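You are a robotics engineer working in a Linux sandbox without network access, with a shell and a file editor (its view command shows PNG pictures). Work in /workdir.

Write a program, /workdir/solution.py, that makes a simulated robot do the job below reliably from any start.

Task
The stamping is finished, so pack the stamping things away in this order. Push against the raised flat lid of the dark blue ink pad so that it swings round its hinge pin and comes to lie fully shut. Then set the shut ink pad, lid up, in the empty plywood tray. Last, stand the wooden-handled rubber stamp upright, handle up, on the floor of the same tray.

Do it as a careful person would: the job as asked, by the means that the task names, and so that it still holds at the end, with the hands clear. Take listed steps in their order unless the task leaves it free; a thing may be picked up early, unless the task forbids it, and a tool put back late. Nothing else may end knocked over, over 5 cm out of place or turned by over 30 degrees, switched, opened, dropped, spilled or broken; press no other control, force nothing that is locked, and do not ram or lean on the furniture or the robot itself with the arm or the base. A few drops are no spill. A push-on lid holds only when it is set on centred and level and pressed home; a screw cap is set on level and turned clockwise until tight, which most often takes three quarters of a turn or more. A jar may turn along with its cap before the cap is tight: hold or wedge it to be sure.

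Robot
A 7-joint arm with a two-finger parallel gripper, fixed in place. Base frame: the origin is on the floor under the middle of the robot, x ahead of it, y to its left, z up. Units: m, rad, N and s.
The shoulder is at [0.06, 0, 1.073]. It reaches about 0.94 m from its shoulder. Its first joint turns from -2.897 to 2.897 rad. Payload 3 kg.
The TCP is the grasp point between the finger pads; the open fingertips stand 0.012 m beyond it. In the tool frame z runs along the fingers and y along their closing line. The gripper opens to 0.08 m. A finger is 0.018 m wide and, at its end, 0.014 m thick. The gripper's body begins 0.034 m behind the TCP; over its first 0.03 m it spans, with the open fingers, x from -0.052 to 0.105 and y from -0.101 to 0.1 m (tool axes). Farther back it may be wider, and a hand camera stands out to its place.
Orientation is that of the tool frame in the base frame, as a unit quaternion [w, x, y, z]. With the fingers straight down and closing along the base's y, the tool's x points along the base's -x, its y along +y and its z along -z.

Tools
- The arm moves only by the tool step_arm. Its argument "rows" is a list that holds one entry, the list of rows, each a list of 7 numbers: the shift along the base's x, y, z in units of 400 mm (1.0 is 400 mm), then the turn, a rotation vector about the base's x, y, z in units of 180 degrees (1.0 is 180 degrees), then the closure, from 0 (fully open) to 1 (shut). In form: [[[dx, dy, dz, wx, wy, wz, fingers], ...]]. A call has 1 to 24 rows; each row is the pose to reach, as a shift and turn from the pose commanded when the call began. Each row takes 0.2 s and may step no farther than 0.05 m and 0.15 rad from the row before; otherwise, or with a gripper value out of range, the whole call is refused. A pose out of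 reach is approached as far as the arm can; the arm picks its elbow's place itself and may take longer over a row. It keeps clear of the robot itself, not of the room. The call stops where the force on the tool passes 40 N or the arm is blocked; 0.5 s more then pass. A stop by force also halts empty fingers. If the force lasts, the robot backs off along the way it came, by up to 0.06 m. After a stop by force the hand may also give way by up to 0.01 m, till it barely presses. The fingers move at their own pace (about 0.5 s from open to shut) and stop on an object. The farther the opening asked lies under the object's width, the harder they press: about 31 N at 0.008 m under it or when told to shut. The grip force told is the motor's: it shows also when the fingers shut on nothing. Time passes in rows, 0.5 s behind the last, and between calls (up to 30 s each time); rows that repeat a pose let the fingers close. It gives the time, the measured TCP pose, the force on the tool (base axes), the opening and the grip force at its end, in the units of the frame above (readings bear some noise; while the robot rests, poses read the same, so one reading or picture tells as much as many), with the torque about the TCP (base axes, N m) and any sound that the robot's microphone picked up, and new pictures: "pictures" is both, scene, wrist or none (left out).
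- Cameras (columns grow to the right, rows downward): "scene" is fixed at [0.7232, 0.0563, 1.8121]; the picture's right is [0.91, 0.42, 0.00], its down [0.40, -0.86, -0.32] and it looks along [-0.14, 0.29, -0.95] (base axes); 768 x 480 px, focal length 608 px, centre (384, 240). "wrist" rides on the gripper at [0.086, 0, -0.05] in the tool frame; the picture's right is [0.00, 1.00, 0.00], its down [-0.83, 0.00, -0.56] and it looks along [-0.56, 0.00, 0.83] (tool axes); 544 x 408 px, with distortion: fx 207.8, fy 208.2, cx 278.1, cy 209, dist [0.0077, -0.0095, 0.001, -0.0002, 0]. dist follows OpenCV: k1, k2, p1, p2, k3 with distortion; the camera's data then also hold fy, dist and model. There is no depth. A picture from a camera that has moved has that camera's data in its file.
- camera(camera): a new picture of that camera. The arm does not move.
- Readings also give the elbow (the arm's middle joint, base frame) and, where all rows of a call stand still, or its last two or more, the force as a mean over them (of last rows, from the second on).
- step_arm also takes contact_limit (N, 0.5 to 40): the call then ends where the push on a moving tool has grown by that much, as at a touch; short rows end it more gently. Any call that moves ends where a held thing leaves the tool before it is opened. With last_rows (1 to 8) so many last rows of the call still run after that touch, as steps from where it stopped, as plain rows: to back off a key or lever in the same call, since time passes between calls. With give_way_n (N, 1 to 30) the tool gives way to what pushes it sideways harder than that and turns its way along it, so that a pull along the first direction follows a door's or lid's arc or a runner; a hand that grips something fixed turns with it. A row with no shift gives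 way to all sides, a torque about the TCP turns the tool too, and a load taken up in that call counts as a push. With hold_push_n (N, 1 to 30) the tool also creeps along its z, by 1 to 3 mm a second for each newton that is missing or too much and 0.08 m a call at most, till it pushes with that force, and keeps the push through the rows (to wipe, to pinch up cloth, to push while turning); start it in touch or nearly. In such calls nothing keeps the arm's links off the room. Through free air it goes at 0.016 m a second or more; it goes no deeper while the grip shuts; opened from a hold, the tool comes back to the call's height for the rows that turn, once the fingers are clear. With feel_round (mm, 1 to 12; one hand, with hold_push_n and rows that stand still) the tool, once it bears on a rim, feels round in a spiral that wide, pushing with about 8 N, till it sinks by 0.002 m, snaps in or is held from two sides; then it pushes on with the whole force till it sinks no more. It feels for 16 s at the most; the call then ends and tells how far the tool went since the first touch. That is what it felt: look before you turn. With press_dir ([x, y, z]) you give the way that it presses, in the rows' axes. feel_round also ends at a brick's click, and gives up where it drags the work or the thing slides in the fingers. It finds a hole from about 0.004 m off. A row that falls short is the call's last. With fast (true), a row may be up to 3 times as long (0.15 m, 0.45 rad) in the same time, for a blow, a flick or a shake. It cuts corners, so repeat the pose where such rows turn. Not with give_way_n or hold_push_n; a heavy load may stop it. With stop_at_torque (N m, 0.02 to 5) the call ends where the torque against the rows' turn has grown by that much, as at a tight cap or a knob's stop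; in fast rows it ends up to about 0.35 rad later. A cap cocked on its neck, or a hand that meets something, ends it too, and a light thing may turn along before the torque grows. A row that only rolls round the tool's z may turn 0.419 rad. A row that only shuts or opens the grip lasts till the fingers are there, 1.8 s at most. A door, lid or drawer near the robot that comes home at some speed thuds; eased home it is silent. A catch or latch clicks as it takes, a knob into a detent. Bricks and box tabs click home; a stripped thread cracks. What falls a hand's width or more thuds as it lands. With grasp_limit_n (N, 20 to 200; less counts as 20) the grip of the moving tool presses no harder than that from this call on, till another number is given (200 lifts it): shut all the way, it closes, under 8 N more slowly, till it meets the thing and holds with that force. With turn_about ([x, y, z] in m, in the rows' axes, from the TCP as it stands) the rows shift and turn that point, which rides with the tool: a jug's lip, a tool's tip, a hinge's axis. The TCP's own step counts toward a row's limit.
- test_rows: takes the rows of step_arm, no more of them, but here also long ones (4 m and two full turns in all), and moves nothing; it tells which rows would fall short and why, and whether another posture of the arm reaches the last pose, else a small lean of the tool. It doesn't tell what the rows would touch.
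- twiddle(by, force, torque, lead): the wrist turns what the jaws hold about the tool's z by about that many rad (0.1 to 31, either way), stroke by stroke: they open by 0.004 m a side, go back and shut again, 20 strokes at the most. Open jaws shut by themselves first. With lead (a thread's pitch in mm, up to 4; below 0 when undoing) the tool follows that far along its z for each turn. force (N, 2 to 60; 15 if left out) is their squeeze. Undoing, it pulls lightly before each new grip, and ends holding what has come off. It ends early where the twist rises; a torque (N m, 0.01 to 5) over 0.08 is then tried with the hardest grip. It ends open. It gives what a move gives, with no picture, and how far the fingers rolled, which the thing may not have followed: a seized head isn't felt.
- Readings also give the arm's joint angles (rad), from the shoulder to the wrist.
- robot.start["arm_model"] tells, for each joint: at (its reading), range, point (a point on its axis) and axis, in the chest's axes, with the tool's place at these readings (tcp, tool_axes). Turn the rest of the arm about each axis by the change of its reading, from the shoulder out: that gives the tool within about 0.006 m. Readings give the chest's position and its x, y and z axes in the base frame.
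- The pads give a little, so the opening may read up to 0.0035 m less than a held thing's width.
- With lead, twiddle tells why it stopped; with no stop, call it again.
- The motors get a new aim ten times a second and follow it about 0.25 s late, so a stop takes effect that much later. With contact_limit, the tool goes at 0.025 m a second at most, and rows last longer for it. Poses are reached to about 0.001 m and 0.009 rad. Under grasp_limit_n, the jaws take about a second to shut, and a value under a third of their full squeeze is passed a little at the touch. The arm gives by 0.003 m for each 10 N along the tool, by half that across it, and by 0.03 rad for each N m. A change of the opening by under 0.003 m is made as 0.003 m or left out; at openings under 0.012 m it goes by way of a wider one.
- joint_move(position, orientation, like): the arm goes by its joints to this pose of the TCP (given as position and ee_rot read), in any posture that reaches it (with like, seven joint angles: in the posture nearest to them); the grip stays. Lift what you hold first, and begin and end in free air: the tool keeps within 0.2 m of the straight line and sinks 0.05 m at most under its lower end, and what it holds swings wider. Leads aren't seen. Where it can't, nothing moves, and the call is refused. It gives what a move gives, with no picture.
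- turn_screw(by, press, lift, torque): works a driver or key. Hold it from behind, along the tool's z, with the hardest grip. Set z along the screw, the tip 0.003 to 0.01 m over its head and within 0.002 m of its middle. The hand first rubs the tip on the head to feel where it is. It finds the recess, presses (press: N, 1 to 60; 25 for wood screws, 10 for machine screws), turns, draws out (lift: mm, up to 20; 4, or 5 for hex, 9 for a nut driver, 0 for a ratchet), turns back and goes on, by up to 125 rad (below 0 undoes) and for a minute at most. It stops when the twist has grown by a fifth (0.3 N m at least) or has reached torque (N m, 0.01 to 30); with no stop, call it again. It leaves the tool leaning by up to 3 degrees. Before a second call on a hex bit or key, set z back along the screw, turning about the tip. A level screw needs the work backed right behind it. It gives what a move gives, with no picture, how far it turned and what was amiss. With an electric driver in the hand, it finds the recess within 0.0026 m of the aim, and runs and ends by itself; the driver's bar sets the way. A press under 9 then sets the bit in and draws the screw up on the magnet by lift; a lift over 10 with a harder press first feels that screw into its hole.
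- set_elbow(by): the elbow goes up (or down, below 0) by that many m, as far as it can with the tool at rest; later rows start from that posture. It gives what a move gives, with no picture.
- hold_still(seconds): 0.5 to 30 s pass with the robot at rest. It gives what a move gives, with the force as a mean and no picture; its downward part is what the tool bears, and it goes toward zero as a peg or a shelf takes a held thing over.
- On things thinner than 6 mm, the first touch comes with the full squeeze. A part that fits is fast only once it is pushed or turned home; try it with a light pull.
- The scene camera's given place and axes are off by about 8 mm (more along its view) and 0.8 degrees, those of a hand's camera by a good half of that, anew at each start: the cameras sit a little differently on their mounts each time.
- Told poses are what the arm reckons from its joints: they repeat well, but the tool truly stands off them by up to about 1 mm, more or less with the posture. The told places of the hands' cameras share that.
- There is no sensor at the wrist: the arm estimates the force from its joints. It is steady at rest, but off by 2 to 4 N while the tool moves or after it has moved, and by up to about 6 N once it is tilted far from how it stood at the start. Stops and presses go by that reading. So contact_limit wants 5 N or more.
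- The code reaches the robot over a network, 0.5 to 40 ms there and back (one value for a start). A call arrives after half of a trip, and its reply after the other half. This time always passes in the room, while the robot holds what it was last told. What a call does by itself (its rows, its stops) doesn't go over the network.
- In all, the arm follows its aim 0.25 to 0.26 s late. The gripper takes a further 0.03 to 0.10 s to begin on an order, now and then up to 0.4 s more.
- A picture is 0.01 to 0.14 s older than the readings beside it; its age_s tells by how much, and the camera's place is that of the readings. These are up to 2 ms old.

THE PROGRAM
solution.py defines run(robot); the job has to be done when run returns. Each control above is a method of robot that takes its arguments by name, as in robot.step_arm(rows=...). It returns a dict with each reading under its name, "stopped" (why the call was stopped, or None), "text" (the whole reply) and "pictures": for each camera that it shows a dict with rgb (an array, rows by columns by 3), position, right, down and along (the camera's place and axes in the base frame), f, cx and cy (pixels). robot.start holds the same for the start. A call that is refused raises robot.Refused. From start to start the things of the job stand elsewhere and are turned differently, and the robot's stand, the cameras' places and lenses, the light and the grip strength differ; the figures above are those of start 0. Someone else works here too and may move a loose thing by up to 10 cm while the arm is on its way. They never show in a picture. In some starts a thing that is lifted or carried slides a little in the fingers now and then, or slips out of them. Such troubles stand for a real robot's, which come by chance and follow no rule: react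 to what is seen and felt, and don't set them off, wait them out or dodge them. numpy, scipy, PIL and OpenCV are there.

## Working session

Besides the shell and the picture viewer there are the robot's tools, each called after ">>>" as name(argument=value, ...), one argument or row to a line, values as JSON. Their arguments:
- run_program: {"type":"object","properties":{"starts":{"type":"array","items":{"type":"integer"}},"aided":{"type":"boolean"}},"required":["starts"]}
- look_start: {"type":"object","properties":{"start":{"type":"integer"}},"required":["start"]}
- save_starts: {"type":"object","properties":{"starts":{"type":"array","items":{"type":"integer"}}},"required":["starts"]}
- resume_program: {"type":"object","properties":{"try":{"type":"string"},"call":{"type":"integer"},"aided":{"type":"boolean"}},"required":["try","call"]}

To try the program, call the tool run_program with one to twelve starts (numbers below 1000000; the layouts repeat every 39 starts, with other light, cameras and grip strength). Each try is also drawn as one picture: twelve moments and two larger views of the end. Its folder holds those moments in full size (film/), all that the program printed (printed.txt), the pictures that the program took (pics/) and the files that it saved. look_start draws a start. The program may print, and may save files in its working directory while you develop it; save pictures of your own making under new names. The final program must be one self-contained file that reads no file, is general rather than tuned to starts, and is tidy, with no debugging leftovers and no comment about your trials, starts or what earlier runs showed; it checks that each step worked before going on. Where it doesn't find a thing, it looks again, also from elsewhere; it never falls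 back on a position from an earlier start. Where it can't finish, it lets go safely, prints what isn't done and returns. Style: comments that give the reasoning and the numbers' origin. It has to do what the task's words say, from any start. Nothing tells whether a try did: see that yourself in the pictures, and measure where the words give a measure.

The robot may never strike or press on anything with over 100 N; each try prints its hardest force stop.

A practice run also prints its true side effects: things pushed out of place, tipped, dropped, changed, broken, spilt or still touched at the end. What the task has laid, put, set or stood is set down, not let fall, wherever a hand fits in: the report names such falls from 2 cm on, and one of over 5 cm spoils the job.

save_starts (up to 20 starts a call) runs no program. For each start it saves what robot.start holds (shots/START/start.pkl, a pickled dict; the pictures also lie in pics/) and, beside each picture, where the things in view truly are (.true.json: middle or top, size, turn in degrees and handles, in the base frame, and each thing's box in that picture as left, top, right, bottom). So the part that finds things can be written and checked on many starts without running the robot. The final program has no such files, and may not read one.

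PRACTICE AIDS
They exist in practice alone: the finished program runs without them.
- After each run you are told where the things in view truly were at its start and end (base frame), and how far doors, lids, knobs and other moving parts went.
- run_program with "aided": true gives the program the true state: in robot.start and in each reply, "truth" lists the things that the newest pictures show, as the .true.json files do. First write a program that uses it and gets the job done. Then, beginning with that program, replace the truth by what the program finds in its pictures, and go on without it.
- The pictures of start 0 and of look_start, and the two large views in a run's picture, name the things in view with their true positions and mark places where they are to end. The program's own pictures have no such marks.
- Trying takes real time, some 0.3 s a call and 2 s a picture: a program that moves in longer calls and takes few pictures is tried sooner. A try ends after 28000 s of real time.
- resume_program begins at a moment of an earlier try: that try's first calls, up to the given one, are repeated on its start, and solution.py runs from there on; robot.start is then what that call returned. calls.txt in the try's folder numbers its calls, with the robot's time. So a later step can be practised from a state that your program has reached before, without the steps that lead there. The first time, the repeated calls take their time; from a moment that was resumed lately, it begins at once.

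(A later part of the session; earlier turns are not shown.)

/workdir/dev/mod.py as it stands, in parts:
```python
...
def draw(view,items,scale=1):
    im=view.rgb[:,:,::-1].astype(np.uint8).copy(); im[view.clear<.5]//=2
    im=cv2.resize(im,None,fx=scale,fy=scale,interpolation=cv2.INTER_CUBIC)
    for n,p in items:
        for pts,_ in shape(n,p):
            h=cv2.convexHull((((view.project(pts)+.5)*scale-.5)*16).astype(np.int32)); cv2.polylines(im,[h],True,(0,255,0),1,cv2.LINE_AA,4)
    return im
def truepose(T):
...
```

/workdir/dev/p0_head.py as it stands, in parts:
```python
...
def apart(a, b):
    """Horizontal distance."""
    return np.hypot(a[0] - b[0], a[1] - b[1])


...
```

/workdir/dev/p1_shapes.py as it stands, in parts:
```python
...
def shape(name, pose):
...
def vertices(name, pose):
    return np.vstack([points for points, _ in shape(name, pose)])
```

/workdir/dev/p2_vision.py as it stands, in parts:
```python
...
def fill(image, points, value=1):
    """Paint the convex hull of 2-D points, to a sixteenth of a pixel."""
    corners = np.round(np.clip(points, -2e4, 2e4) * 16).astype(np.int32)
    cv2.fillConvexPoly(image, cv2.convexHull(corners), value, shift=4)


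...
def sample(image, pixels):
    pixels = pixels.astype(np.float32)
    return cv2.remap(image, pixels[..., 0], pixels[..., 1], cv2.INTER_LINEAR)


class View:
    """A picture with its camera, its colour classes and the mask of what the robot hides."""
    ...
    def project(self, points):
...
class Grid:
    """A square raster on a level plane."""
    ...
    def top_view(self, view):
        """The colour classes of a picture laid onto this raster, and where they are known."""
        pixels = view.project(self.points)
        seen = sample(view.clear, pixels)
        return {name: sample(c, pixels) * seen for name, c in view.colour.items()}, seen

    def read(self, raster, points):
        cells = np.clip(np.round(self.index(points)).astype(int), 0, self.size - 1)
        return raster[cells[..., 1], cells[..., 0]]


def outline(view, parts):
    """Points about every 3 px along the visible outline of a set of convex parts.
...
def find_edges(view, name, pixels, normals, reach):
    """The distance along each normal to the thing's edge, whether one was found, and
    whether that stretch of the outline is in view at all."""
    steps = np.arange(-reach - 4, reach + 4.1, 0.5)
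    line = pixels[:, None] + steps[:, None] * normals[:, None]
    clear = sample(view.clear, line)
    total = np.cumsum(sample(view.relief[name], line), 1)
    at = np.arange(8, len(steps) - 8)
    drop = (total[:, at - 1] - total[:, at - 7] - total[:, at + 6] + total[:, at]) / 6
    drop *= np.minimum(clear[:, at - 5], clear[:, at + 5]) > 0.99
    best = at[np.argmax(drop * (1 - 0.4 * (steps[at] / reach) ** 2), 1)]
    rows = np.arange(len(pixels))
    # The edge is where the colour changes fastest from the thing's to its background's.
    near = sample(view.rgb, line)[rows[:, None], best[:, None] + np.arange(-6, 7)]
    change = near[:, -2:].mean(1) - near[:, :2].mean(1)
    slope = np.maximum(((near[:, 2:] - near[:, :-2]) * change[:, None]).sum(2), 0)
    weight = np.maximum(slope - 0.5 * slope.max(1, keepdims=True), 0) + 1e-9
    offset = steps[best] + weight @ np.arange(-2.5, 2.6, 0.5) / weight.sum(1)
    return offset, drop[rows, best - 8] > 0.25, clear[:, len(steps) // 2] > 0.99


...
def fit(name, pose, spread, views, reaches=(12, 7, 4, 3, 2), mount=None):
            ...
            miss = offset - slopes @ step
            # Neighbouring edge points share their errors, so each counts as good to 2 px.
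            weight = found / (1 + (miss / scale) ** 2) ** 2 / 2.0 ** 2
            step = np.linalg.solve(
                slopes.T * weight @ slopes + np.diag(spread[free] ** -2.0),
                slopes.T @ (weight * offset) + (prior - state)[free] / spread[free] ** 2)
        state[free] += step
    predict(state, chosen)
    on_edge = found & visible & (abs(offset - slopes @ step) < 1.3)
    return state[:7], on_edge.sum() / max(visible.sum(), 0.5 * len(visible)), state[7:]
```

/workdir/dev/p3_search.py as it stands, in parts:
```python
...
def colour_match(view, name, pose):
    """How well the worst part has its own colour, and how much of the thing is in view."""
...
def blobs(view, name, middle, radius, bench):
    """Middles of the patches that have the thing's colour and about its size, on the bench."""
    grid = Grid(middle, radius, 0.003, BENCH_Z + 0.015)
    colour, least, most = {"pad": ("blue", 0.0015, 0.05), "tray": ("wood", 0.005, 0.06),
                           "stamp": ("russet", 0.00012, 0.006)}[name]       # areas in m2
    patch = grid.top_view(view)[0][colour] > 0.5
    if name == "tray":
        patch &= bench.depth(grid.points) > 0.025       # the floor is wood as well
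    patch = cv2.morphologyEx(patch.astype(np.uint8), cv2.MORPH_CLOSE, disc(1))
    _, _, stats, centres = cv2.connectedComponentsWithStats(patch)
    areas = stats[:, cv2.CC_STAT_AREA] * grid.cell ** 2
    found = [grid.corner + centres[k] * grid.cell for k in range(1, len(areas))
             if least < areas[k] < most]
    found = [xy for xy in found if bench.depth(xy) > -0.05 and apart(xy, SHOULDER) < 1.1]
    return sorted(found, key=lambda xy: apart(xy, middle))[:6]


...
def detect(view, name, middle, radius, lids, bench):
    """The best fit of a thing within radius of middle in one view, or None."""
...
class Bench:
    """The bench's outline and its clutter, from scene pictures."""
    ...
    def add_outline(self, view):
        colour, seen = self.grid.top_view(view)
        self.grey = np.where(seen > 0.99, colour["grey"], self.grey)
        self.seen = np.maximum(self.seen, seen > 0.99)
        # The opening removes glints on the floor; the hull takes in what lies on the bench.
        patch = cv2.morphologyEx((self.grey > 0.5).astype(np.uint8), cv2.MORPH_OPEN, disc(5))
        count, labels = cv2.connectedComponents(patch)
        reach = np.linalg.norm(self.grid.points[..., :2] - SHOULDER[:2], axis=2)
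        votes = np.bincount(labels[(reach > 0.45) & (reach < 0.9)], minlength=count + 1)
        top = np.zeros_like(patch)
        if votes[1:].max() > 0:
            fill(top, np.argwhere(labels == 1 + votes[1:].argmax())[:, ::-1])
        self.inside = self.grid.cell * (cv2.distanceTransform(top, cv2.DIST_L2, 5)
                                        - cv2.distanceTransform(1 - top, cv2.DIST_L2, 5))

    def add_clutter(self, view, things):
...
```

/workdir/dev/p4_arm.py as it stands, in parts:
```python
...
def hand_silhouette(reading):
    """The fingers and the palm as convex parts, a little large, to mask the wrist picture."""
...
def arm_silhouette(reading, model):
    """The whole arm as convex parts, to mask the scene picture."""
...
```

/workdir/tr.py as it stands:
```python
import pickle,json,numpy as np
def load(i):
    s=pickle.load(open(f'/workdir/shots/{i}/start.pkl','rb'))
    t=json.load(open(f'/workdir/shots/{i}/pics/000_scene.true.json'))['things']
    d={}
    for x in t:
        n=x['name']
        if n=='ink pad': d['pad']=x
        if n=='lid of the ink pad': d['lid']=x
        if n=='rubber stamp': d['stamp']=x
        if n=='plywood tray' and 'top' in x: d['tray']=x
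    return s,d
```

View /workdir/start0/pics/000_scene.png

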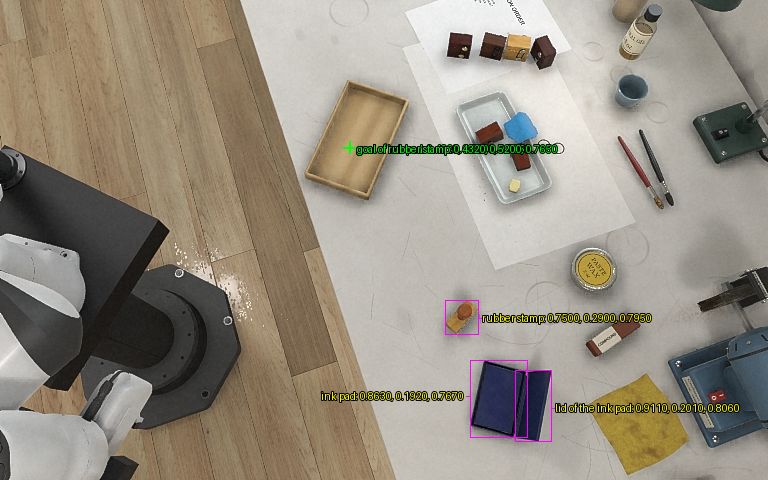

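View /workdir/z.png

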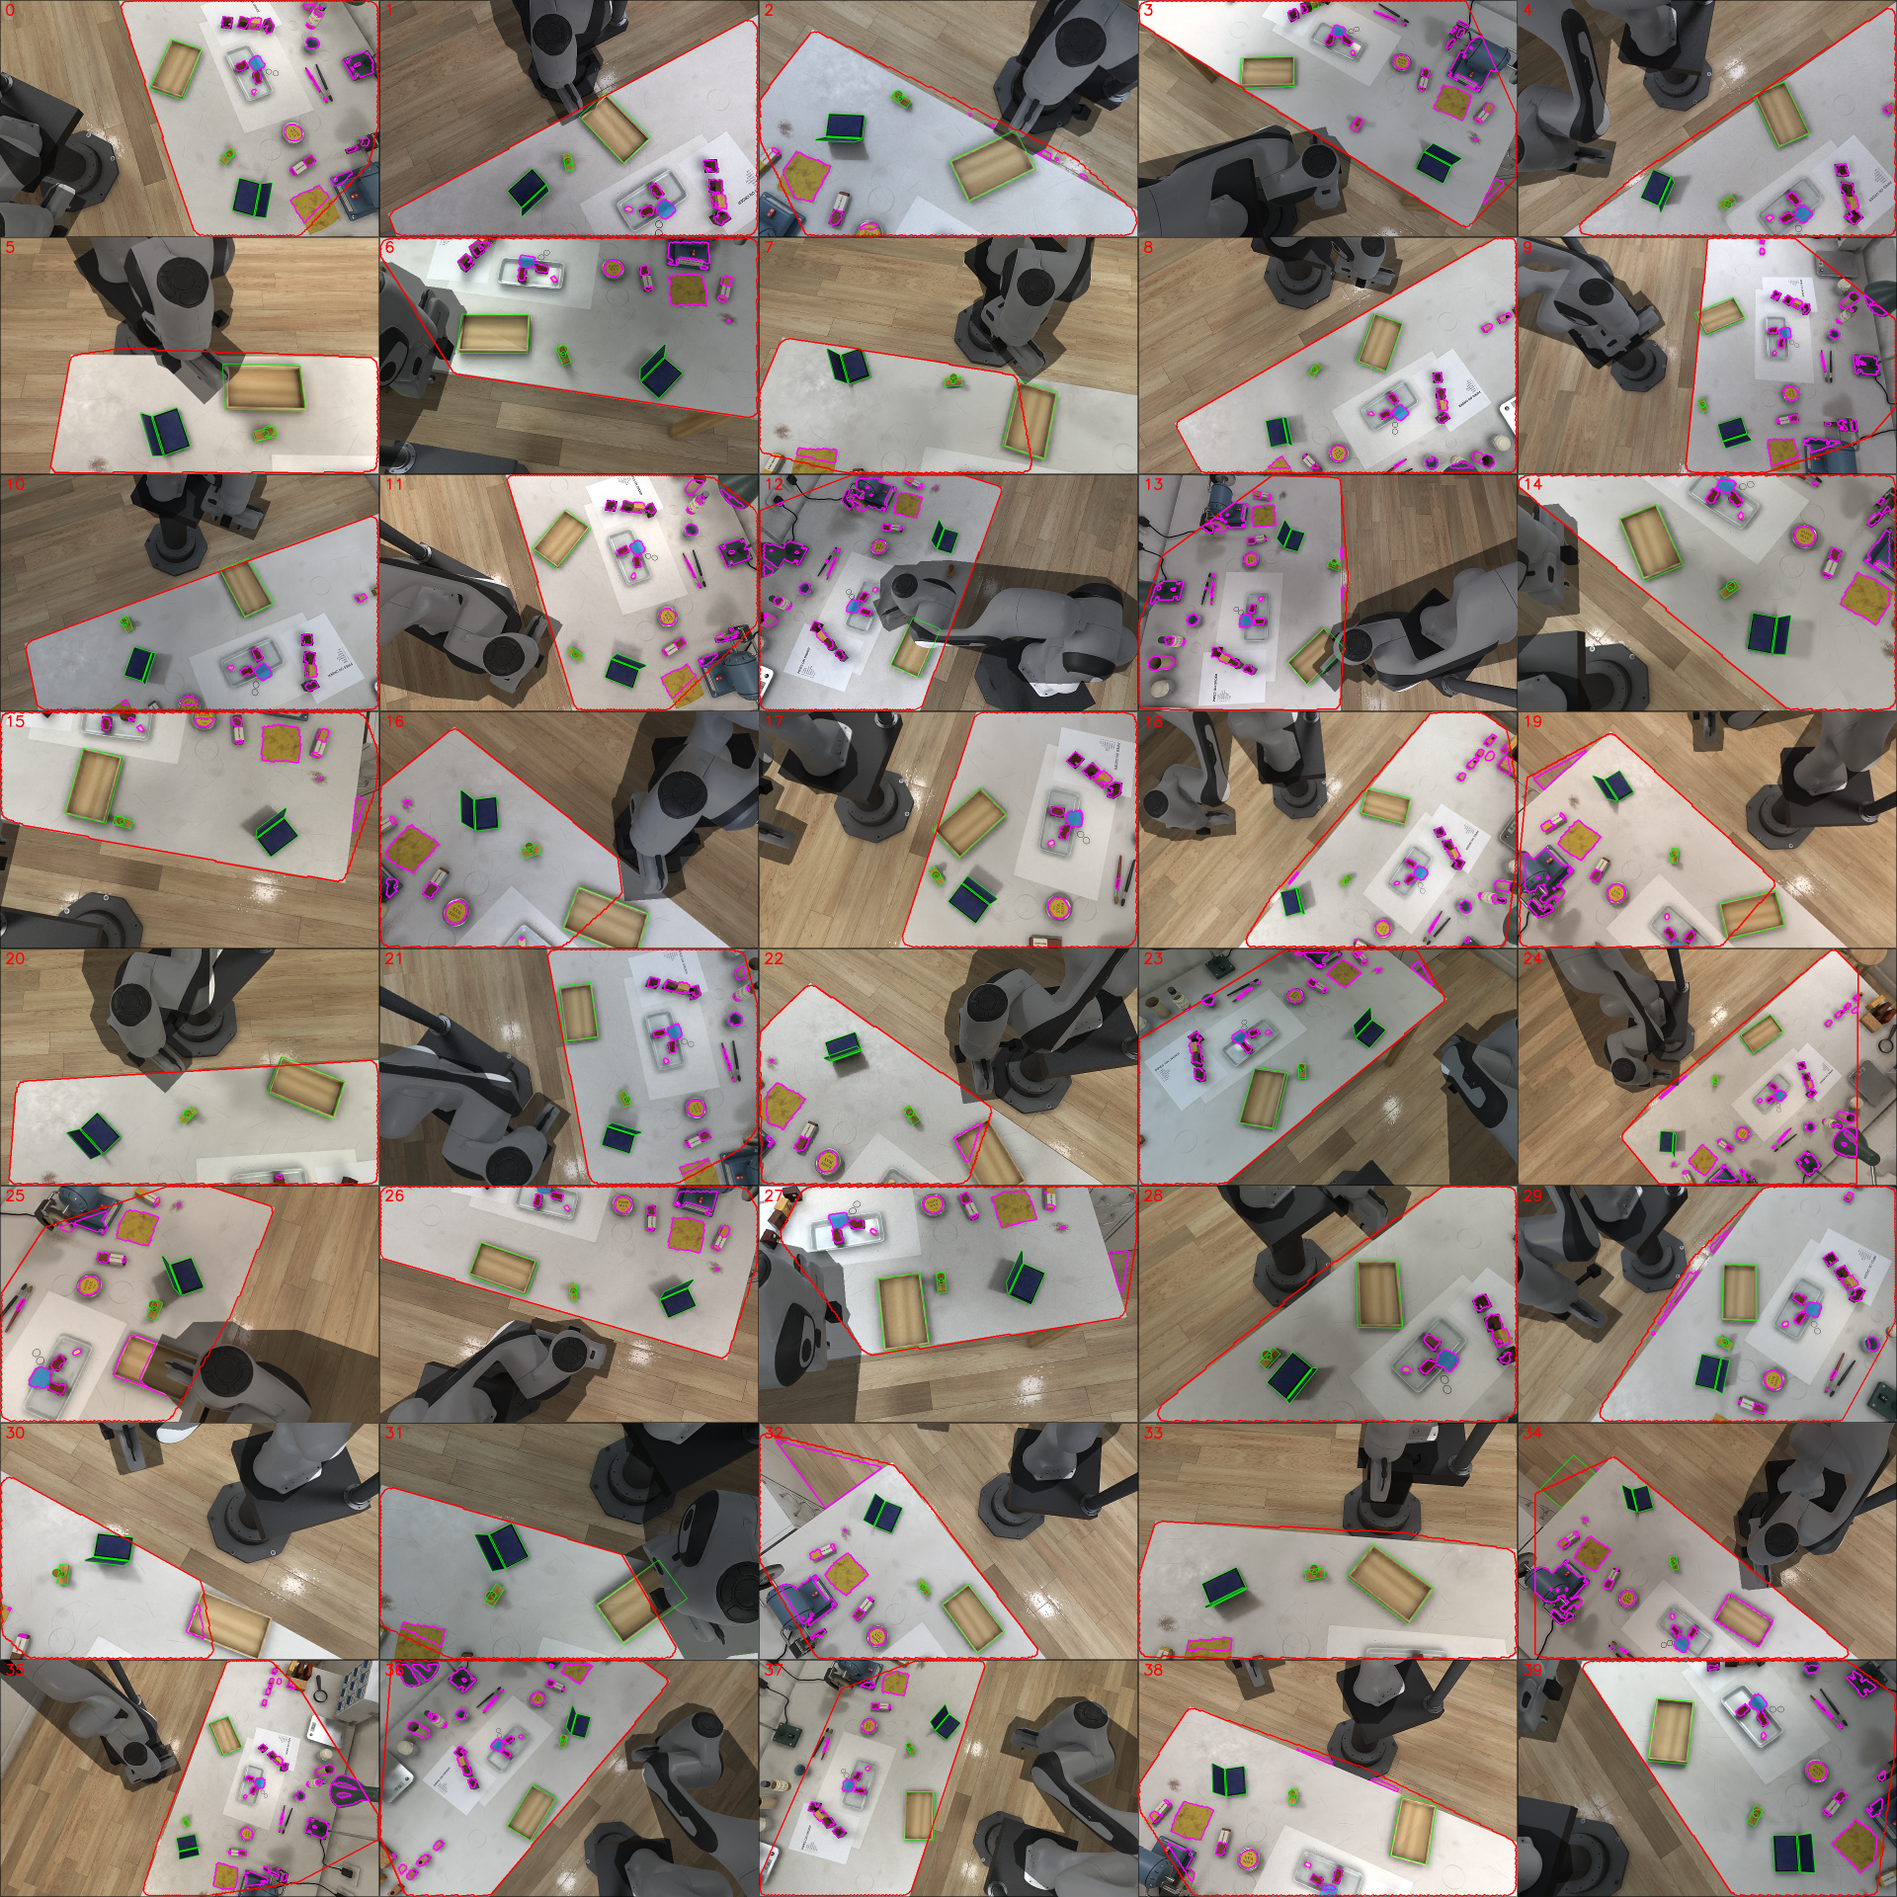

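```bash
cd /workdir && cat > dev/t_tray.py <<'EOF'
exec(open('/workdir/dev/mod.py').read())
import json
ims=[]
for i in (0,9,11,38):
    s=pickle.load(open(f'shots/{i}/start.pkl','rb')); T=truepose(json.load(open(f'shots/{i}/pics/000_scene.true.json'))['things'])
    v=View(s['pictures']['scene'],arm_silhouette(s,s['arm_model'])); b=Bench(); b.add_outline(v)
    p=detect(v,'tray',SHOULDER,1.1,[0],b)
    c=v.project(p[:3]); S=4
    im=draw(v,[('tray',p)],S); x0,y0=int(c[0]-100)*S,int(c[1]-90)*S
    im=cv2.copyMakeBorder(im,400,400,400,400,0)[y0+400:y0+400+180*S,x0+400:x0+400+200*S]
    ims.append(im)
cv2.imwrite('z.png',np.vstack([np.hstack(ims[:2]),np.hstack(ims[2:])]))
EOF
python3 dev/t_tray.py; cat dev/shp.py | head -60; ls runs/003_start14/pics | head -50
```

```text
exec(open('/workdir/dev/mod.py').read())
from scipy.optimize import least_squares
L=pickle.load(open('runs/003_start14/log.pkl','rb'))
V={k:View(r['pictures']['wrist'],fing(l)) for k,(t,c,r,l) in enumerate(L) if c=='wrist'}
T={k:truepose(L[k][2]['truth']) for k in V}
groups=[('pad',[0,1,2]),('pad',[15,17,18]),('pad',[22,23,24,26]),('stamp',[0,22,23,24,26]),('tray',[27,28,29,30])]
names='bx by0 by1 bz py pz pinx piny pinr lx ly0 ly1 lz0 lz1 tx ty tz sx sy sz0 sz1 r0 z1 r1 z2 r2 z3 r3 r4'.split()
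s0=np.array([.055,-.038,.032,.014,.0355,.012,.05,.038,.0015,.055,-.038,.032,.014,.0175,.11,.065,.022,.029,.013,.003,.021,.0075,.033,.005,.055,.0125,.064,.0125,.007])
def setshape(s):
    global PAD_BASE,PAD_PIN,PAD_LID,PIVOT,TRAY_BOX,STAMP_BLOCK,STAMP_NECK,STAMP_KNOB
    bx,by0,by1,bz,py,pz,pinx,piny,pinr,lx,ly0,ly1,lz0,lz1,tx,ty,tz,sx,sy,sz0,sz1,r0,z1,r1,z2,r2,z3,r3,r4=s
    PAD_BASE=box((-bx,bx),(by0,by1),(0,bz));PIVOT=np.array([0,py,pz]);PAD_PIN=box((-pinx,pinx),(.032,piny),(pz-pinr,pz+pinr));PAD_LID=box((-lx,lx),(ly0,ly1),(lz0,lz1))
    TRAY_BOX=box((-tx,tx),(-ty,ty),(0,tz));STAMP_BLOCK=box((-sx,sx),(-sy,sy),(sz0,sz1));STAMP_NECK=lathe([(sz1,r0),(z1,r1)]);STAMP_KNOB=lathe([(z1,r1),(z2,r2),(z3,r3),(.07,r4)])
P0=[T[g[0]][n] for n,g in groups]
x=np.r_[s0,np.zeros(6),np.zeros(3*len(groups))]; x0=x.copy(); ns=len(s0)
sig=np.r_[[.002]*ns,MOUNT_SPREAD,[.0007,.0007,.01]*len(groups)]; sig[[1,4,5]]=.0002
def poses(x):
    o=[]
    for k,p in enumerate(P0):
        p=p.copy(); p[[0,1,3]]+=x[ns+6+3*k:ns+9+3*k]; o.append(p)
    return o
def apply(x):
    setshape(x[:ns])
    for v in V.values(): v.set_mount(x[ns:ns+6])
for reach in(10,6,4,3,2,2):
    apply(x); M=[]
    for gi,((n,g),p) in enumerate(zip(groups,poses(x))):
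        for k in g:
            a,b,t,nr=outline(V[k],shape(n,p)); W=vertices(n,p); px=V[k].project(W[a]+t*(W[b]-W[a])); off,f,vis=find_edges(V[k],n,px,nr,reach)
            M.append((gi,n,k,a[f],b[f],t[f],nr[f],(px+off[:,None]*nr)[f]))
    def res(x,sep=False):
        apply(x); ps=poses(x); r=[]
        for gi,n,k,a,b,t,nr,e in M:
            W=vertices(n,ps[gi]); r.append(((V[k].project(W[a]+t*(W[b]-W[a]))-e)*nr).sum(1))
        if sep: return r
        r=np.concatenate(r); c=reach/4
        return np.r_[np.sign(r)*c*np.sqrt(np.log1p((r/c)**2)),(x-x0)/sig]
    x=least_squares(res,x,x_scale=sig,max_nfev=8).x
print({n:round(float(v),4) for n,v in zip(names,x)}); print(x[ns:ns+6]); print(x[ns+6:].reshape(-1,3))
print([(m[1],m[2],len(r),round(float(np.median(abs(r))),2)) for m,r in zip(M,res(x,True)) if len(r)])
ps=poses(x)
cv2.imwrite('z.png',np.vstack([np.hstack([draw(V[2],[('pad',ps[0])],2)[200:700,150:850],draw(V[18],[('pad',ps[1])],2)[300:800,150:850]]),np.hstack([draw(V[24],[('stamp',ps[3]),('pad',ps[2])],2)[300:800,50:750],draw(V[29],[('tray',ps[4])],2)[200:700,200:900]])]))
000_scene.json
000_scene.png
000_wrist.json
000_wrist.png
002_wrist.json
002_wrist.png
005_wrist.json
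005_wrist.png
007_wrist.json
007_wrist.png
013_wrist.json
013_wrist.png
015_wrist.json
015_wrist.png
017_wrist.json
017_wrist.png
020_wrist.json
020_wrist.png
022_wrist.json
022_wrist.png
024_wrist.json
024_wrist.png
026_wrist.json
026_wrist.png
028_wrist.json
028_wrist.png
030_wrist.json
030_wrist.png
033_wrist.json
033_wrist.png
035_wrist.json
035_wrist.png
037_wrist.json
037_wrist.png
039_wrist.json
039_wrist.png
040_scene.json
040_scene.png
042_wrist.json
042_wrist.png
044_wrist.json
044_wrist.png
048_wrist.json
048_wrist.png
050_wrist.json
050_wrist.png
052_wrist.json
052_wrist.png
058_wrist.json
058_wrist.png
```

View /workdir/z.png

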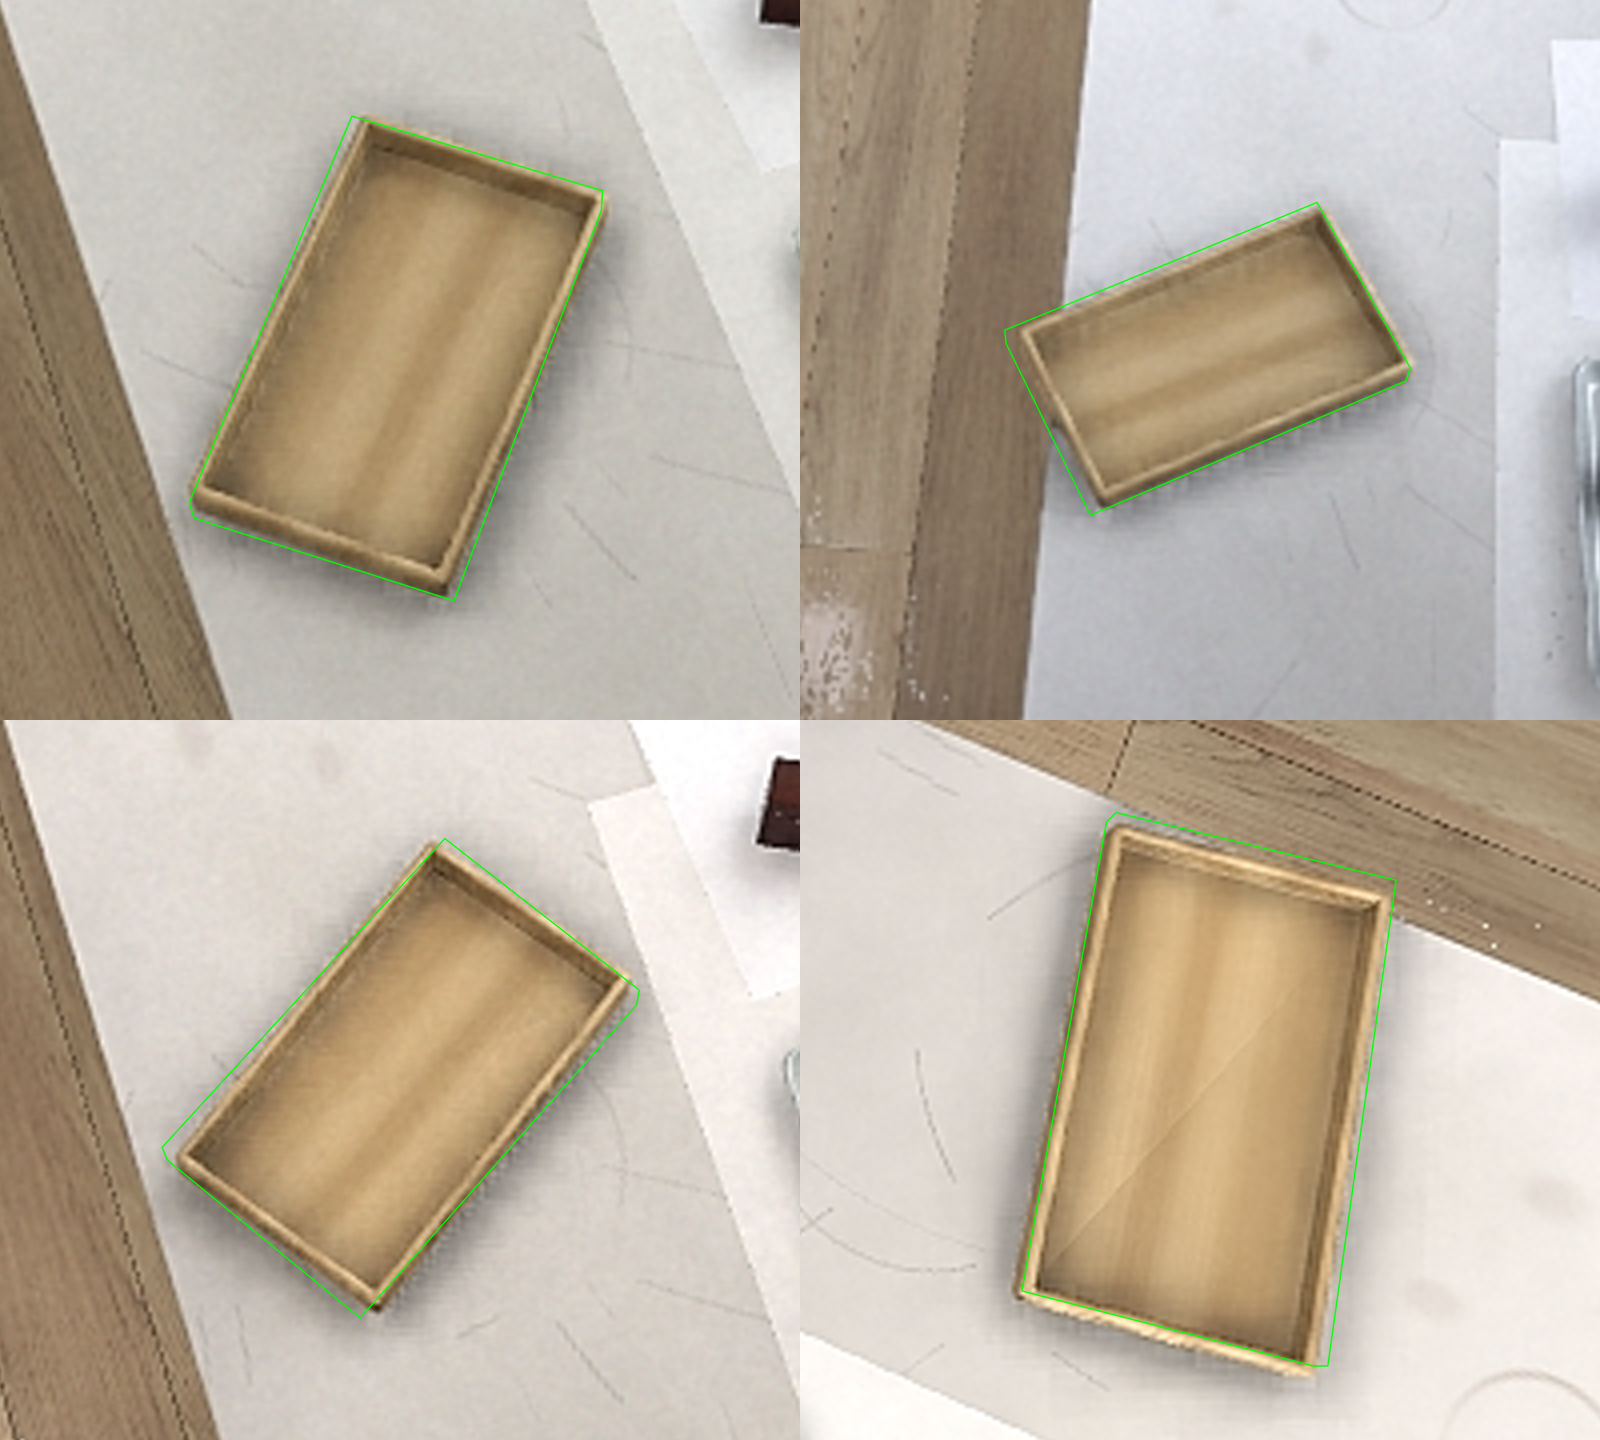

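```bash
cd /workdir && python3 -c "
from tr import *
import collections
for k in ('tray','pad','stamp','lid'):
    print(k, collections.Counter(str(load(i)[1][k].get('size')) for i in range(40) if k in load(i)[1]))
print(load(0)[1]); print(load(14)[1]['tray'], load(2)[1]['tray'])
"; python3 - <<'EOF'
import json
print([x for x in json.load(open('/workdir/shots/0/pics/000_scene.true.json'))['things'] if 'tray' in x['name']])
EOF
```

```text
tray Counter({'[0.2, 0.112]': 40})
pad Counter({'[0.11, 0.076, 0.014]': 40})
stamp Counter({'[0.058, 0.026, 0.07]': 40})
lid Counter({'None': 40})
{'lid': {'name': 'lid of the ink pad', 'centre': [0.911, 0.201, 0.806], 'handles': [[0.919, 0.202, 0.841]], 'moves': 'turns', 'axis': [-0.19, 0.98, 0.0], 'pivot': [0.898, 0.198, 0.772], 'now': 105.0, 'shut_open': [0.0, 180.0], 'box': [515, 370, 551, 441]}, 'pad': {'name': 'ink pad', 'centre': [0.863, 0.192, 0.767], 'size': [0.11, 0.076, 0.014], 'yaw': -79.0, 'tilt': 0, 'foot_top_z': [0.76, 0.774], 'box': [470, 360, 527, 437]}, 'tray': {'name': 'plywood tray', 'top': [0.432, 0.52, 0.765], 'size': [0.2, 0.112], 'yaw': 95.0}, 'stamp': {'name': 'rubber stamp', 'centre': [0.75, 0.29, 0.795], 'size': [0.058, 0.026, 0.07], 'yaw': 73.0, 'tilt': 0, 'foot_top_z': [0.76, 0.83], 'box': [445, 300, 478, 334]}}
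{'name': 'plywood tray', 'top': [0.409, 0.469, 0.765], 'size': [0.2, 0.112], 'yaw': -72.0} {'name': 'plywood tray', 'top': [0.068, 0.589, 0.765], 'size': [0.2, 0.112], 'yaw': 55.0}
[{'name': 'plywood tray', 'top': [0.432, 0.52, 0.765], 'size': [0.2, 0.112], 'yaw': 95.0}]
```

```bash
cd /workdir && cat > dev/t_tray2.py <<'EOF'
exec(open('/workdir/dev/mod.py').read())
import json
from scipy.optimize import least_squares
R=[]
for i in range(0,40):
    if i in(22,25,30,34): continue
    s=pickle.load(open(f'shots/{i}/start.pkl','rb'))
    v=View(s['pictures']['scene'],arm_silhouette(s,s['arm_model'])); b=Bench(); b.add_outline(v)
    TRAY_BOX=box((-.108,.108),(-.063,.063),(0,.022))
    p=detect(v,'tray',SHOULDER,1.1,[0],b)
    x=np.r_[p[[0,1,3]],.108,.063]
    def ap(x):
        global TRAY_BOX
        TRAY_BOX=box((-x[3],x[3]),(-x[4],x[4]),(0,.022)); q=p.copy(); q[[0,1,3]]=x[:3]; return q
    for reach in(6,4,3,2):
        q=ap(x); a,bb,t,nr=outline(v,shape('tray',q)); W=vertices('tray',q); px=v.project(W[a]+t*(W[bb]-W[a])); off,f,vis=find_edges(v,'tray',px,nr,reach); e=px+off[:,None]*nr
        def res(x):
            W=vertices('tray',ap(x)); return ((v.project(W[a]+t*(W[bb]-W[a]))-e)*nr).sum(1)[f]
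        x=least_squares(res,x,loss='soft_l1',f_scale=.7,x_scale=.001).x
    print(i,x[3:],np.median(abs(res(x))).round(2),f.mean().round(2)); R.append(x[3:])
print(np.median(R,0))
EOF
python3 dev/t_tray2.py; python3 - <<'EOF'
import pickle
L=pickle.load(open('/workdir/runs/003_start14/log.pkl','rb'))
print([x for x in L[28][2]['truth'] if 'tray' in x['name']])
EOF
```

```text
0 [0.1069 0.0607] 0.19 1.0
1 [0.1052 0.0592] 0.18 0.89
2 [0.1092 0.0643] 0.21 0.82
3 [0.1049 0.0617] 0.18 0.99
4 [0.1075 0.06  ] 0.12 0.82
5 [0.106  0.0614] 0.27 0.86
6 [0.1057 0.0628] 0.09 0.89
7 [0.1051 0.0608] 0.45 0.99
8 [0.1075 0.0616] 0.23 1.0
9 [0.1039 0.0591] 0.43 0.87
10 [0.1063 0.0587] 0.16 0.96
11 [0.1034 0.0595] 0.17 1.0
12 [-0.0009  0.4227] nan 0.0
13 [0.1053 0.0617] 0.17 0.65
14 [0.1091 0.065 ] 0.24 1.0
15 [0.107  0.0603] 0.19 1.0
16 [0.1064 0.0608] 0.15 0.86
17 [0.1068 0.0608] 0.29 0.94
18 [0.1059 0.0604] 0.23 0.96
19 [0.1079 0.0651] 0.26 1.0
20 [0.1078 0.0643] 0.31 0.95
21 [0.1044 0.0614] 0.14 1.0
23 [0.1059 0.0602] 0.13 1.0
24 [0.1031 0.061 ] 0.17 1.0
26 [0.1051 0.061 ] 0.1 1.0
27 [0.1082 0.0621] 0.15 1.0
28 [0.1039 0.0605] 0.48 1.0
29 [0.1068 0.0623] 0.25 1.0
31 [-0.0248  0.0617] 0.0 0.01
32 [0.1066 0.0618] 0.18 1.0
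33 [0.1083 0.0618] 0.31 1.0
35 [0.1064 0.0597] 0.21 1.0
36 [0.106  0.0619] 0.18 1.0
37 [0.1048 0.0614] 0.24 0.87
38 [0.1055 0.0597] 0.13 0.9
39 [0.1051 0.0634] 0.45 1.0
[0.106  0.0614]
[{'name': 'plywood tray', 'top': [0.409, 0.469, 0.765], 'size': [0.2, 0.112], 'yaw': -72.0}, {'name': 'plywood tray', 'centre': [0.409, 0.469, 0.771], 'size': [0.22, 0.13, 0.022], 'yaw': -72.0, 'tilt': 0, 'foot_top_z': [0.76, 0.782]}]
numpy/_core/fromnumeric.py:3860: RuntimeWarning: Mean of empty slice.
  return _methods._mean(a, axis=axis, dtype=dtype,
numpy/_core/_methods.py:144: RuntimeWarning: invalid value encountered in scalar divide
  ret = ret.dtype.type(ret / rcount)
```

```bash
cd /workdir && python3 - <<'EOF'
import pickle,glob,json
for f in sorted(glob.glob('runs/004*/log.pkl')):
    L=pickle.load(open(f,'rb'))
    print(f,{str(x['size']) for l in L for x in l[2]['truth'] if 'tray' in x['name']})
import collections
c=collections.Counter()
for f in glob.glob('shots/*/pics/*.true.json'):
    for x in json.load(open(f))['things']:
        if 'tray' in x['name']: c[(f[-16:],str(x['size']))]+=1
print(c)
EOF
cat > dev/t_tray3.py <<'EOF'
exec(open('/workdir/dev/mod.py').read())
ims=[]
for f in sorted(glob.glob('runs/004*/log.pkl')):
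    L=pickle.load(open(f,'rb'))
    best=None
    for t,c,r,l in L:
        T=truepose(r['truth'])
        if 'tray' in T:
            v=View(r['pictures']['wrist'],hand_silhouette(l)); tint,vis=colour_match(v,'tray',T['tray'])
            if best is None or vis*tint>best[0]: best=(vis*tint,v,T['tray'])
    if best: ims.append(draw(best[1],[('tray',best[2])],1))
while len(ims)%3: ims.append(ims[0]*0)
cv2.imwrite('z.png',np.vstack([np.hstack(ims[k:k+3]) for k in range(0,len(ims),3)]))
EOF
python3 dev/t_tray3.py
```

```text
runs/004_start46/log.pkl {'[0.22, 0.13, 0.022]', '[0.2, 0.112]'}
runs/004_start53/log.pkl {'[0.22, 0.13, 0.022]', '[0.2, 0.112]'}
runs/004_start55/log.pkl {'[0.22, 0.13, 0.022]', '[0.2, 0.112]'}
runs/004_start59/log.pkl {'[0.22, 0.13, 0.022]', '[0.2, 0.112]'}
runs/004_start73/log.pkl {'[0.22, 0.13, 0.022]', '[0.2, 0.112]'}
runs/004_start77/log.pkl {'[0.22, 0.13, 0.022]', '[0.2, 0.112]'}
runs/004_start92/log.pkl {'[0.22, 0.13, 0.022]', '[0.2, 0.112]'}
runs/004_start98/log.pkl {'[0.22, 0.13, 0.022]', '[0.2, 0.112]'}
Counter({('_wrist.true.json', '[0.2, 0.112]'): 40, ('_scene.true.json', '[0.2, 0.112]'): 40, ('_wrist.true.json', '[0.22, 0.13, 0.022]'): 21, ('_scene.true.json', '[0.22, 0.13, 0.022]'): 21})
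```

View /workdir/z.png

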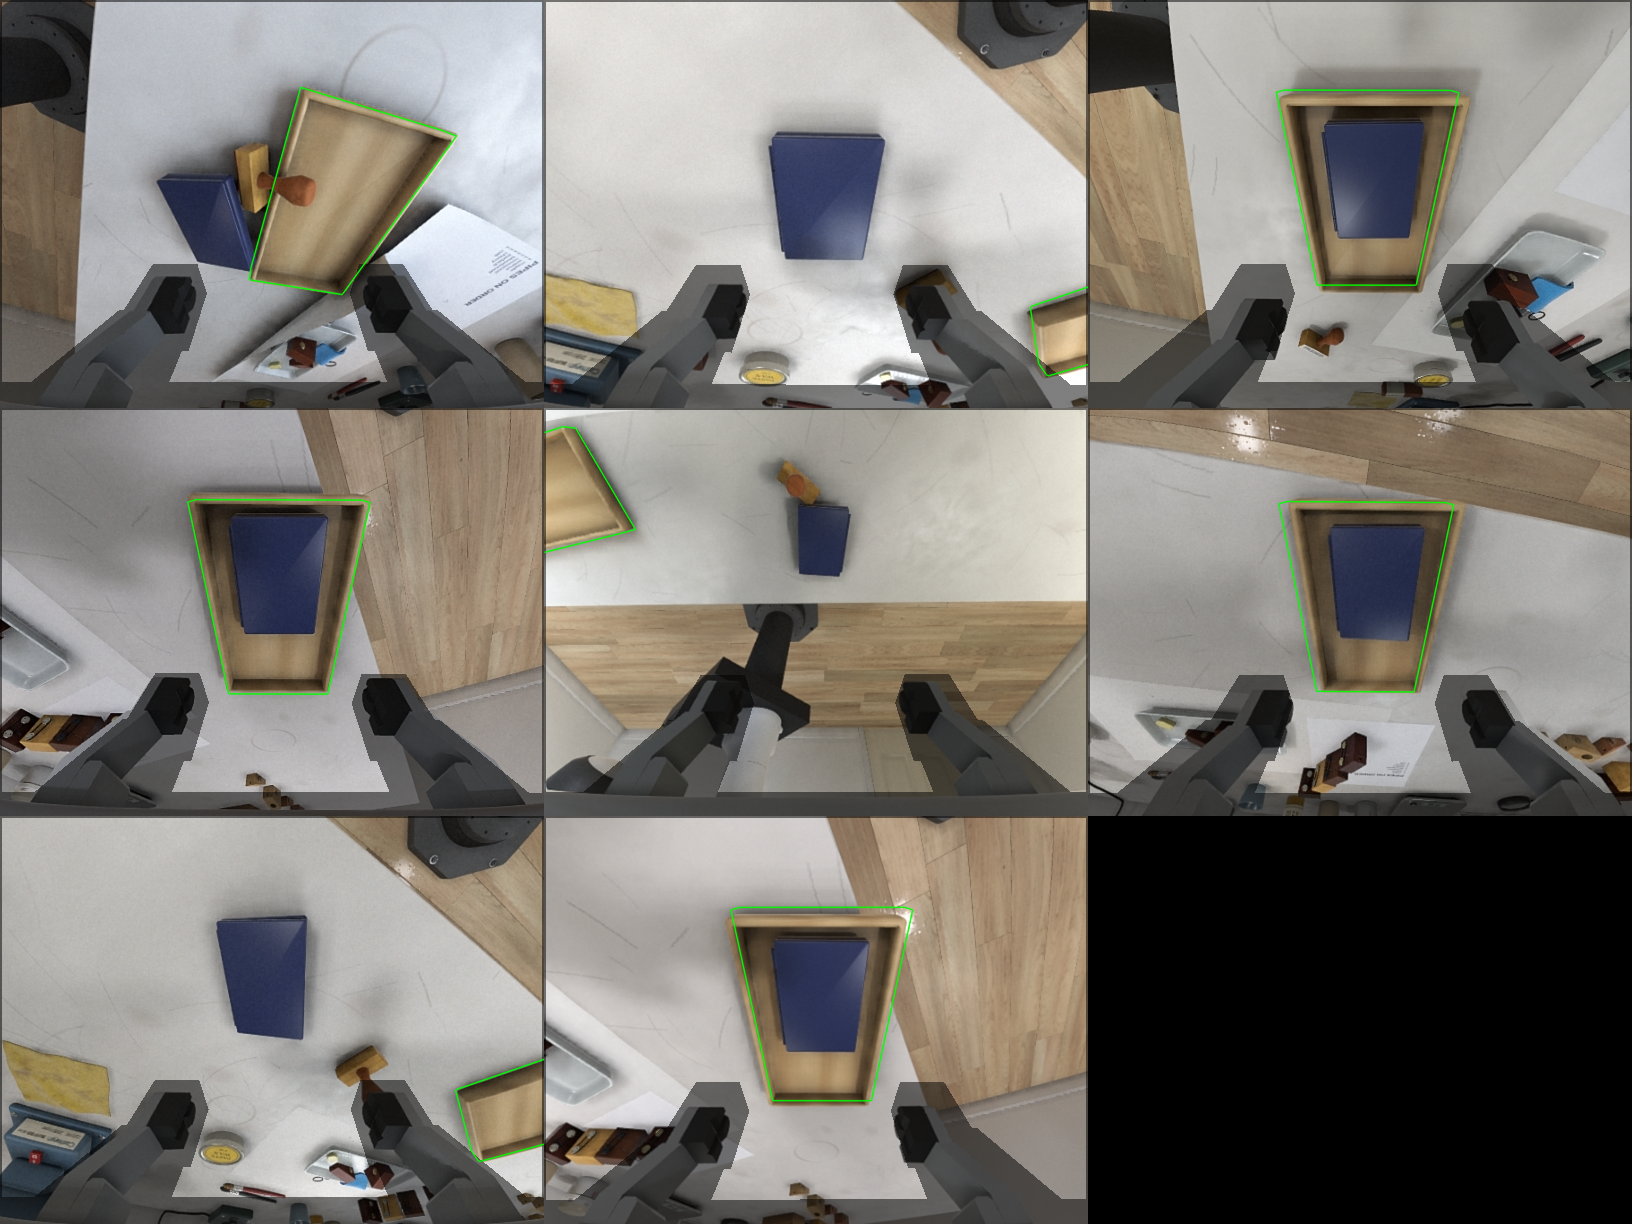

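```bash
cd /workdir && python3 - <<'EOF'
s=open('dev/p2_vision.py').read()
s=s.replace('''    # The edge is where the colour changes fastest from the thing's to its background's.
    near = sample(view.rgb, line)[rows[:, None], best[:, None] + np.arange(-6, 7)]
''','''    # The edge is where the colour changes fastest from the thing's to its background's.
    # The tray's rim is as light as the bench, so there only the hue counts.
    shades = sample(view.relief[name], line)[..., None] if name == "tray" else sample(view.rgb, line)
    near = shades[rows[:, None], best[:, None] + np.arange(-6, 7)]
''')
open('dev/p2_vision.py','w').write(s)
EOF
python3 dev/t_tray2.py 2>/dev/null | tr '\n' ';'
```

```text
0 [0.1077 0.0637] 0.1 1.0;1 [0.1081 0.063 ] 0.15 0.89;2 [0.11   0.0654] 0.09 0.81;3 [0.1082 0.0622] 0.13 1.0;4 [0.1092 0.0645] 0.11 0.82;5 [0.1083 0.0637] 0.13 0.85;6 [0.1091 0.0627] 0.1 0.87;7 [0.1082 0.064 ] 0.1 0.98;8 [0.1104 0.0653] 0.09 1.0;9 [0.1062 0.0609] 0.09 0.86;10 [0.1092 0.0631] 0.11 0.97;11 [0.1068 0.063 ] 0.09 1.0;12 [988.3285   0.0612] 0.12 0.52;13 [0.1099 0.0656] 0.16 0.65;14 [0.1102 0.0661] 0.1 1.0;15 [0.1097 0.064 ] 0.09 1.0;16 [0.1092 0.0639] 0.15 0.84;17 [0.1086 0.0641] 0.09 0.93;18 [0.11   0.0642] 0.09 0.95;19 [  5.8034 783.5678] 0.0 0.01;20 [0.1111 0.0656] 0.09 0.95;21 [0.1081 0.0643] 0.11 1.0;23 [0.1091 0.0635] 0.08 1.0;24 [0.1062 0.0624] 0.13 1.0;26 [0.1086 0.0644] 0.11 1.0;27 [ 847.3414 -179.104 ] nan 0.0;28 [0.1055 0.0631] 0.11 1.0;29 [0.1099 0.0653] 0.1 1.0;31 [23.9331  0.0644] 0.0 0.01;32 [0.1098 0.065 ] 0.14 0.99;33 [0.1088 0.0628] 0.09 1.0;35 [0.1078 0.0633] 0.1 1.0;36 [0.11   0.0646] 0.09 1.0;37 [0.1097 0.0648] 0.15 0.86;38 [0.1088 0.0639] 0.09 0.89;39 [0.1082 0.065 ] 0.11 1.0;[0.1092 0.064 ];
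```

```bash
cd /workdir && python3 - <<'EOF'
s=open('dev/p3_search.py').read()
s=s.replace('''        count, labels = cv2.connectedComponents(patch)
        reach = np.linalg.norm(self.grid.points[..., :2] - SHOULDER[:2], axis=2)
        votes = np.bincount(labels[(reach > 0.45) & (reach < 0.9)], minlength=count + 1)
        top = np.zeros_like(patch)
        if votes[1:].max() > 0:
            fill(top, np.argwhere(labels == 1 + votes[1:].argmax())[:, ::-1])
''','''        reach = np.linalg.norm(self.grid.points[..., :2] - SHOULDER[:2], axis=2)
        _, labels, stats, _ = cv2.connectedComponentsWithStats(patch * (reach < 1.05))
        large = stats[:, cv2.CC_STAT_AREA] * self.grid.cell ** 2 > 0.008
        cells = np.argwhere(large[labels] & (labels > 0))
        top = np.zeros_like(patch)
        if len(cells):
            fill(top, cells[:, ::-1])
''')
s=s.replace("apart(xy, SHOULDER) < 1.1]","apart(xy, SHOULDER) < 0.98]")
open('dev/p3_search.py','w').write(s)
s=open('dev/p2_vision.py').read()
s=s.replace("abs(offset - slopes @ step) < 1.3","abs(offset - slopes @ step) < 1.6")
open('dev/p2_vision.py','w').write(s)
EOF
python3 dev/t_scene.py 2>&1 | awk '{print}' | grep -E "^(3|7|12|13|16|19|22|24|25|28|30|31|34|35) " | cut -c1-170
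cat > dev/t_st.py <<'EOF'
exec(open('/workdir/dev/mod.py').read())
import json
for i in range(40):
    s=pickle.load(open(f'shots/{i}/start.pkl','rb')); T=truepose(json.load(open(f'shots/{i}/pics/000_scene.true.json'))['things'])
    v=View(s['pictures']['scene'],[]); g=Grid(T['stamp'],.06,.003,.775); c=g.top_view(v)[0]
    print(i,'%.0f %.0f'%((c['russet']>.5).sum()*9,(c['ochre']>.5).sum()*9),end=' | ')
EOF
python3 dev/t_st.py
```

```text
3  | pad   9   1 y -1 l103 q1.00 0.94 1.00 | stamp -26 602 y 48  q0.67 0.80 0.69 | tray  24   8 y -1  q0.88 0.94 1.00 1.1s
7  | pad   8  -1 y -0 l104 q0.99 0.92 1.00 | stamp  11   1 y -1  q0.86 0.63 1.00 | tray  14   2 y -1  q0.97 0.97 1.00 0.7s
12  | pad -11  -9 y -1 l106 q1.00 0.93 1.00 stamp NONE | tray -11  -0 y -0  q0.94 0.81 0.77 0.9s
13  | pad  21 -10 y -1 l106 q1.00 0.94 1.00 | stamp  16  -9 y -1  q1.00 0.68 1.00 | tray  15  -3 y -0  q0.99 0.99 0.69 1.6s
16  | pad  -5  -2 y  0 l105 q1.00 0.92 1.00 | stamp  -6  -2 y -1  q1.00 0.73 1.00 | tray  -5  -2 y -0  q0.98 0.97 0.99 0.9s
19  | pad   4 -16 y -0 l106 q0.96 0.89 1.00 | stamp   5  -8 y -2  q1.00 0.68 1.00 | tray   4  -0 y -1  q1.00 0.99 1.00 0.9s
22  | pad  -6   9 y  1 l104 q0.65 0.73 1.00 | stamp  -4   1 y  1  q0.95 0.66 1.00 | tray  -5  -2 y  1  q0.97 0.97 0.98 0.7s
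24  | pad  15 -24 y  1 l106 q0.92 0.86 1.00 | stamp  13 -25 y  2  q1.00 0.52 1.00 | tray  18 -29 y -1  q0.72 0.92 1.00 1.1s
25  | pad  -6 -25 y -2 l103 q0.76 0.88 1.00 | stamp  -0 -26 y  4  q0.93 0.72 1.00 tray NONE 0.7s
28  | pad   6   8 y  0 l103 q0.92 0.93 1.00 | stamp   8   9 y -0  q0.79 0.76 1.00 | tray  12   2 y  0  q0.56 0.93 1.00 1.3s
30  | pad  12  16 y  0 l104 q0.97 0.94 1.00 | stamp  12  15 y  0  q1.00 0.77 1.00 tray NONE 0.8s
31  | pad  -6 -17 y  0 l105 q1.00 0.96 1.00 | stamp  -4 -17 y -1  q1.00 0.78 1.00 | tray  -3 -13 y -0  q1.00 0.99 0.60 0.8s
34  | pad -19   6 y -1 l104 q0.98 0.87 1.00 | stamp -11   5 y -1  q0.92 0.61 1.00 | tray  -8  11 y -2  q0.98 0.94 1.00 0.8s
35  | pad   8   7 y -0 l105 q1.00 0.90 1.00 | stamp   6   7 y  0  q0.95 0.49 1.00 | tray   4  11 y -0  q0.97 0.94 1.00 0.9s
0 576 711 | 1 522 747 | 2 630 720 | 3 630 630 | 4 540 927 | 5 585 873 | 6 657 774 | 7 603 927 | 8 549 711 | 9 504 567 | 10 594 864 | 11 513 693 | 12 621 639 | 13 657 1206 | 14 594 945 | 15 558 738 | 16 621 1107 | 17 486 783 | 18 513 711 | 19 513 846 | 20 549 855 | 21 495 909 | 22 567 684 | 23 621 855 | 24 513 567 | 25 594 981 | 26 531 684 | 27 675 702 | 28 567 1062 | 29 522 783 | 30 648 1224 | 31 576 981 | 32 513 828 | 33 603 1152 | 34 522 774 | 35 459 594 | 36 648 693 | 37 684 657 | 38 576 819 | 39 576 738 | 
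```

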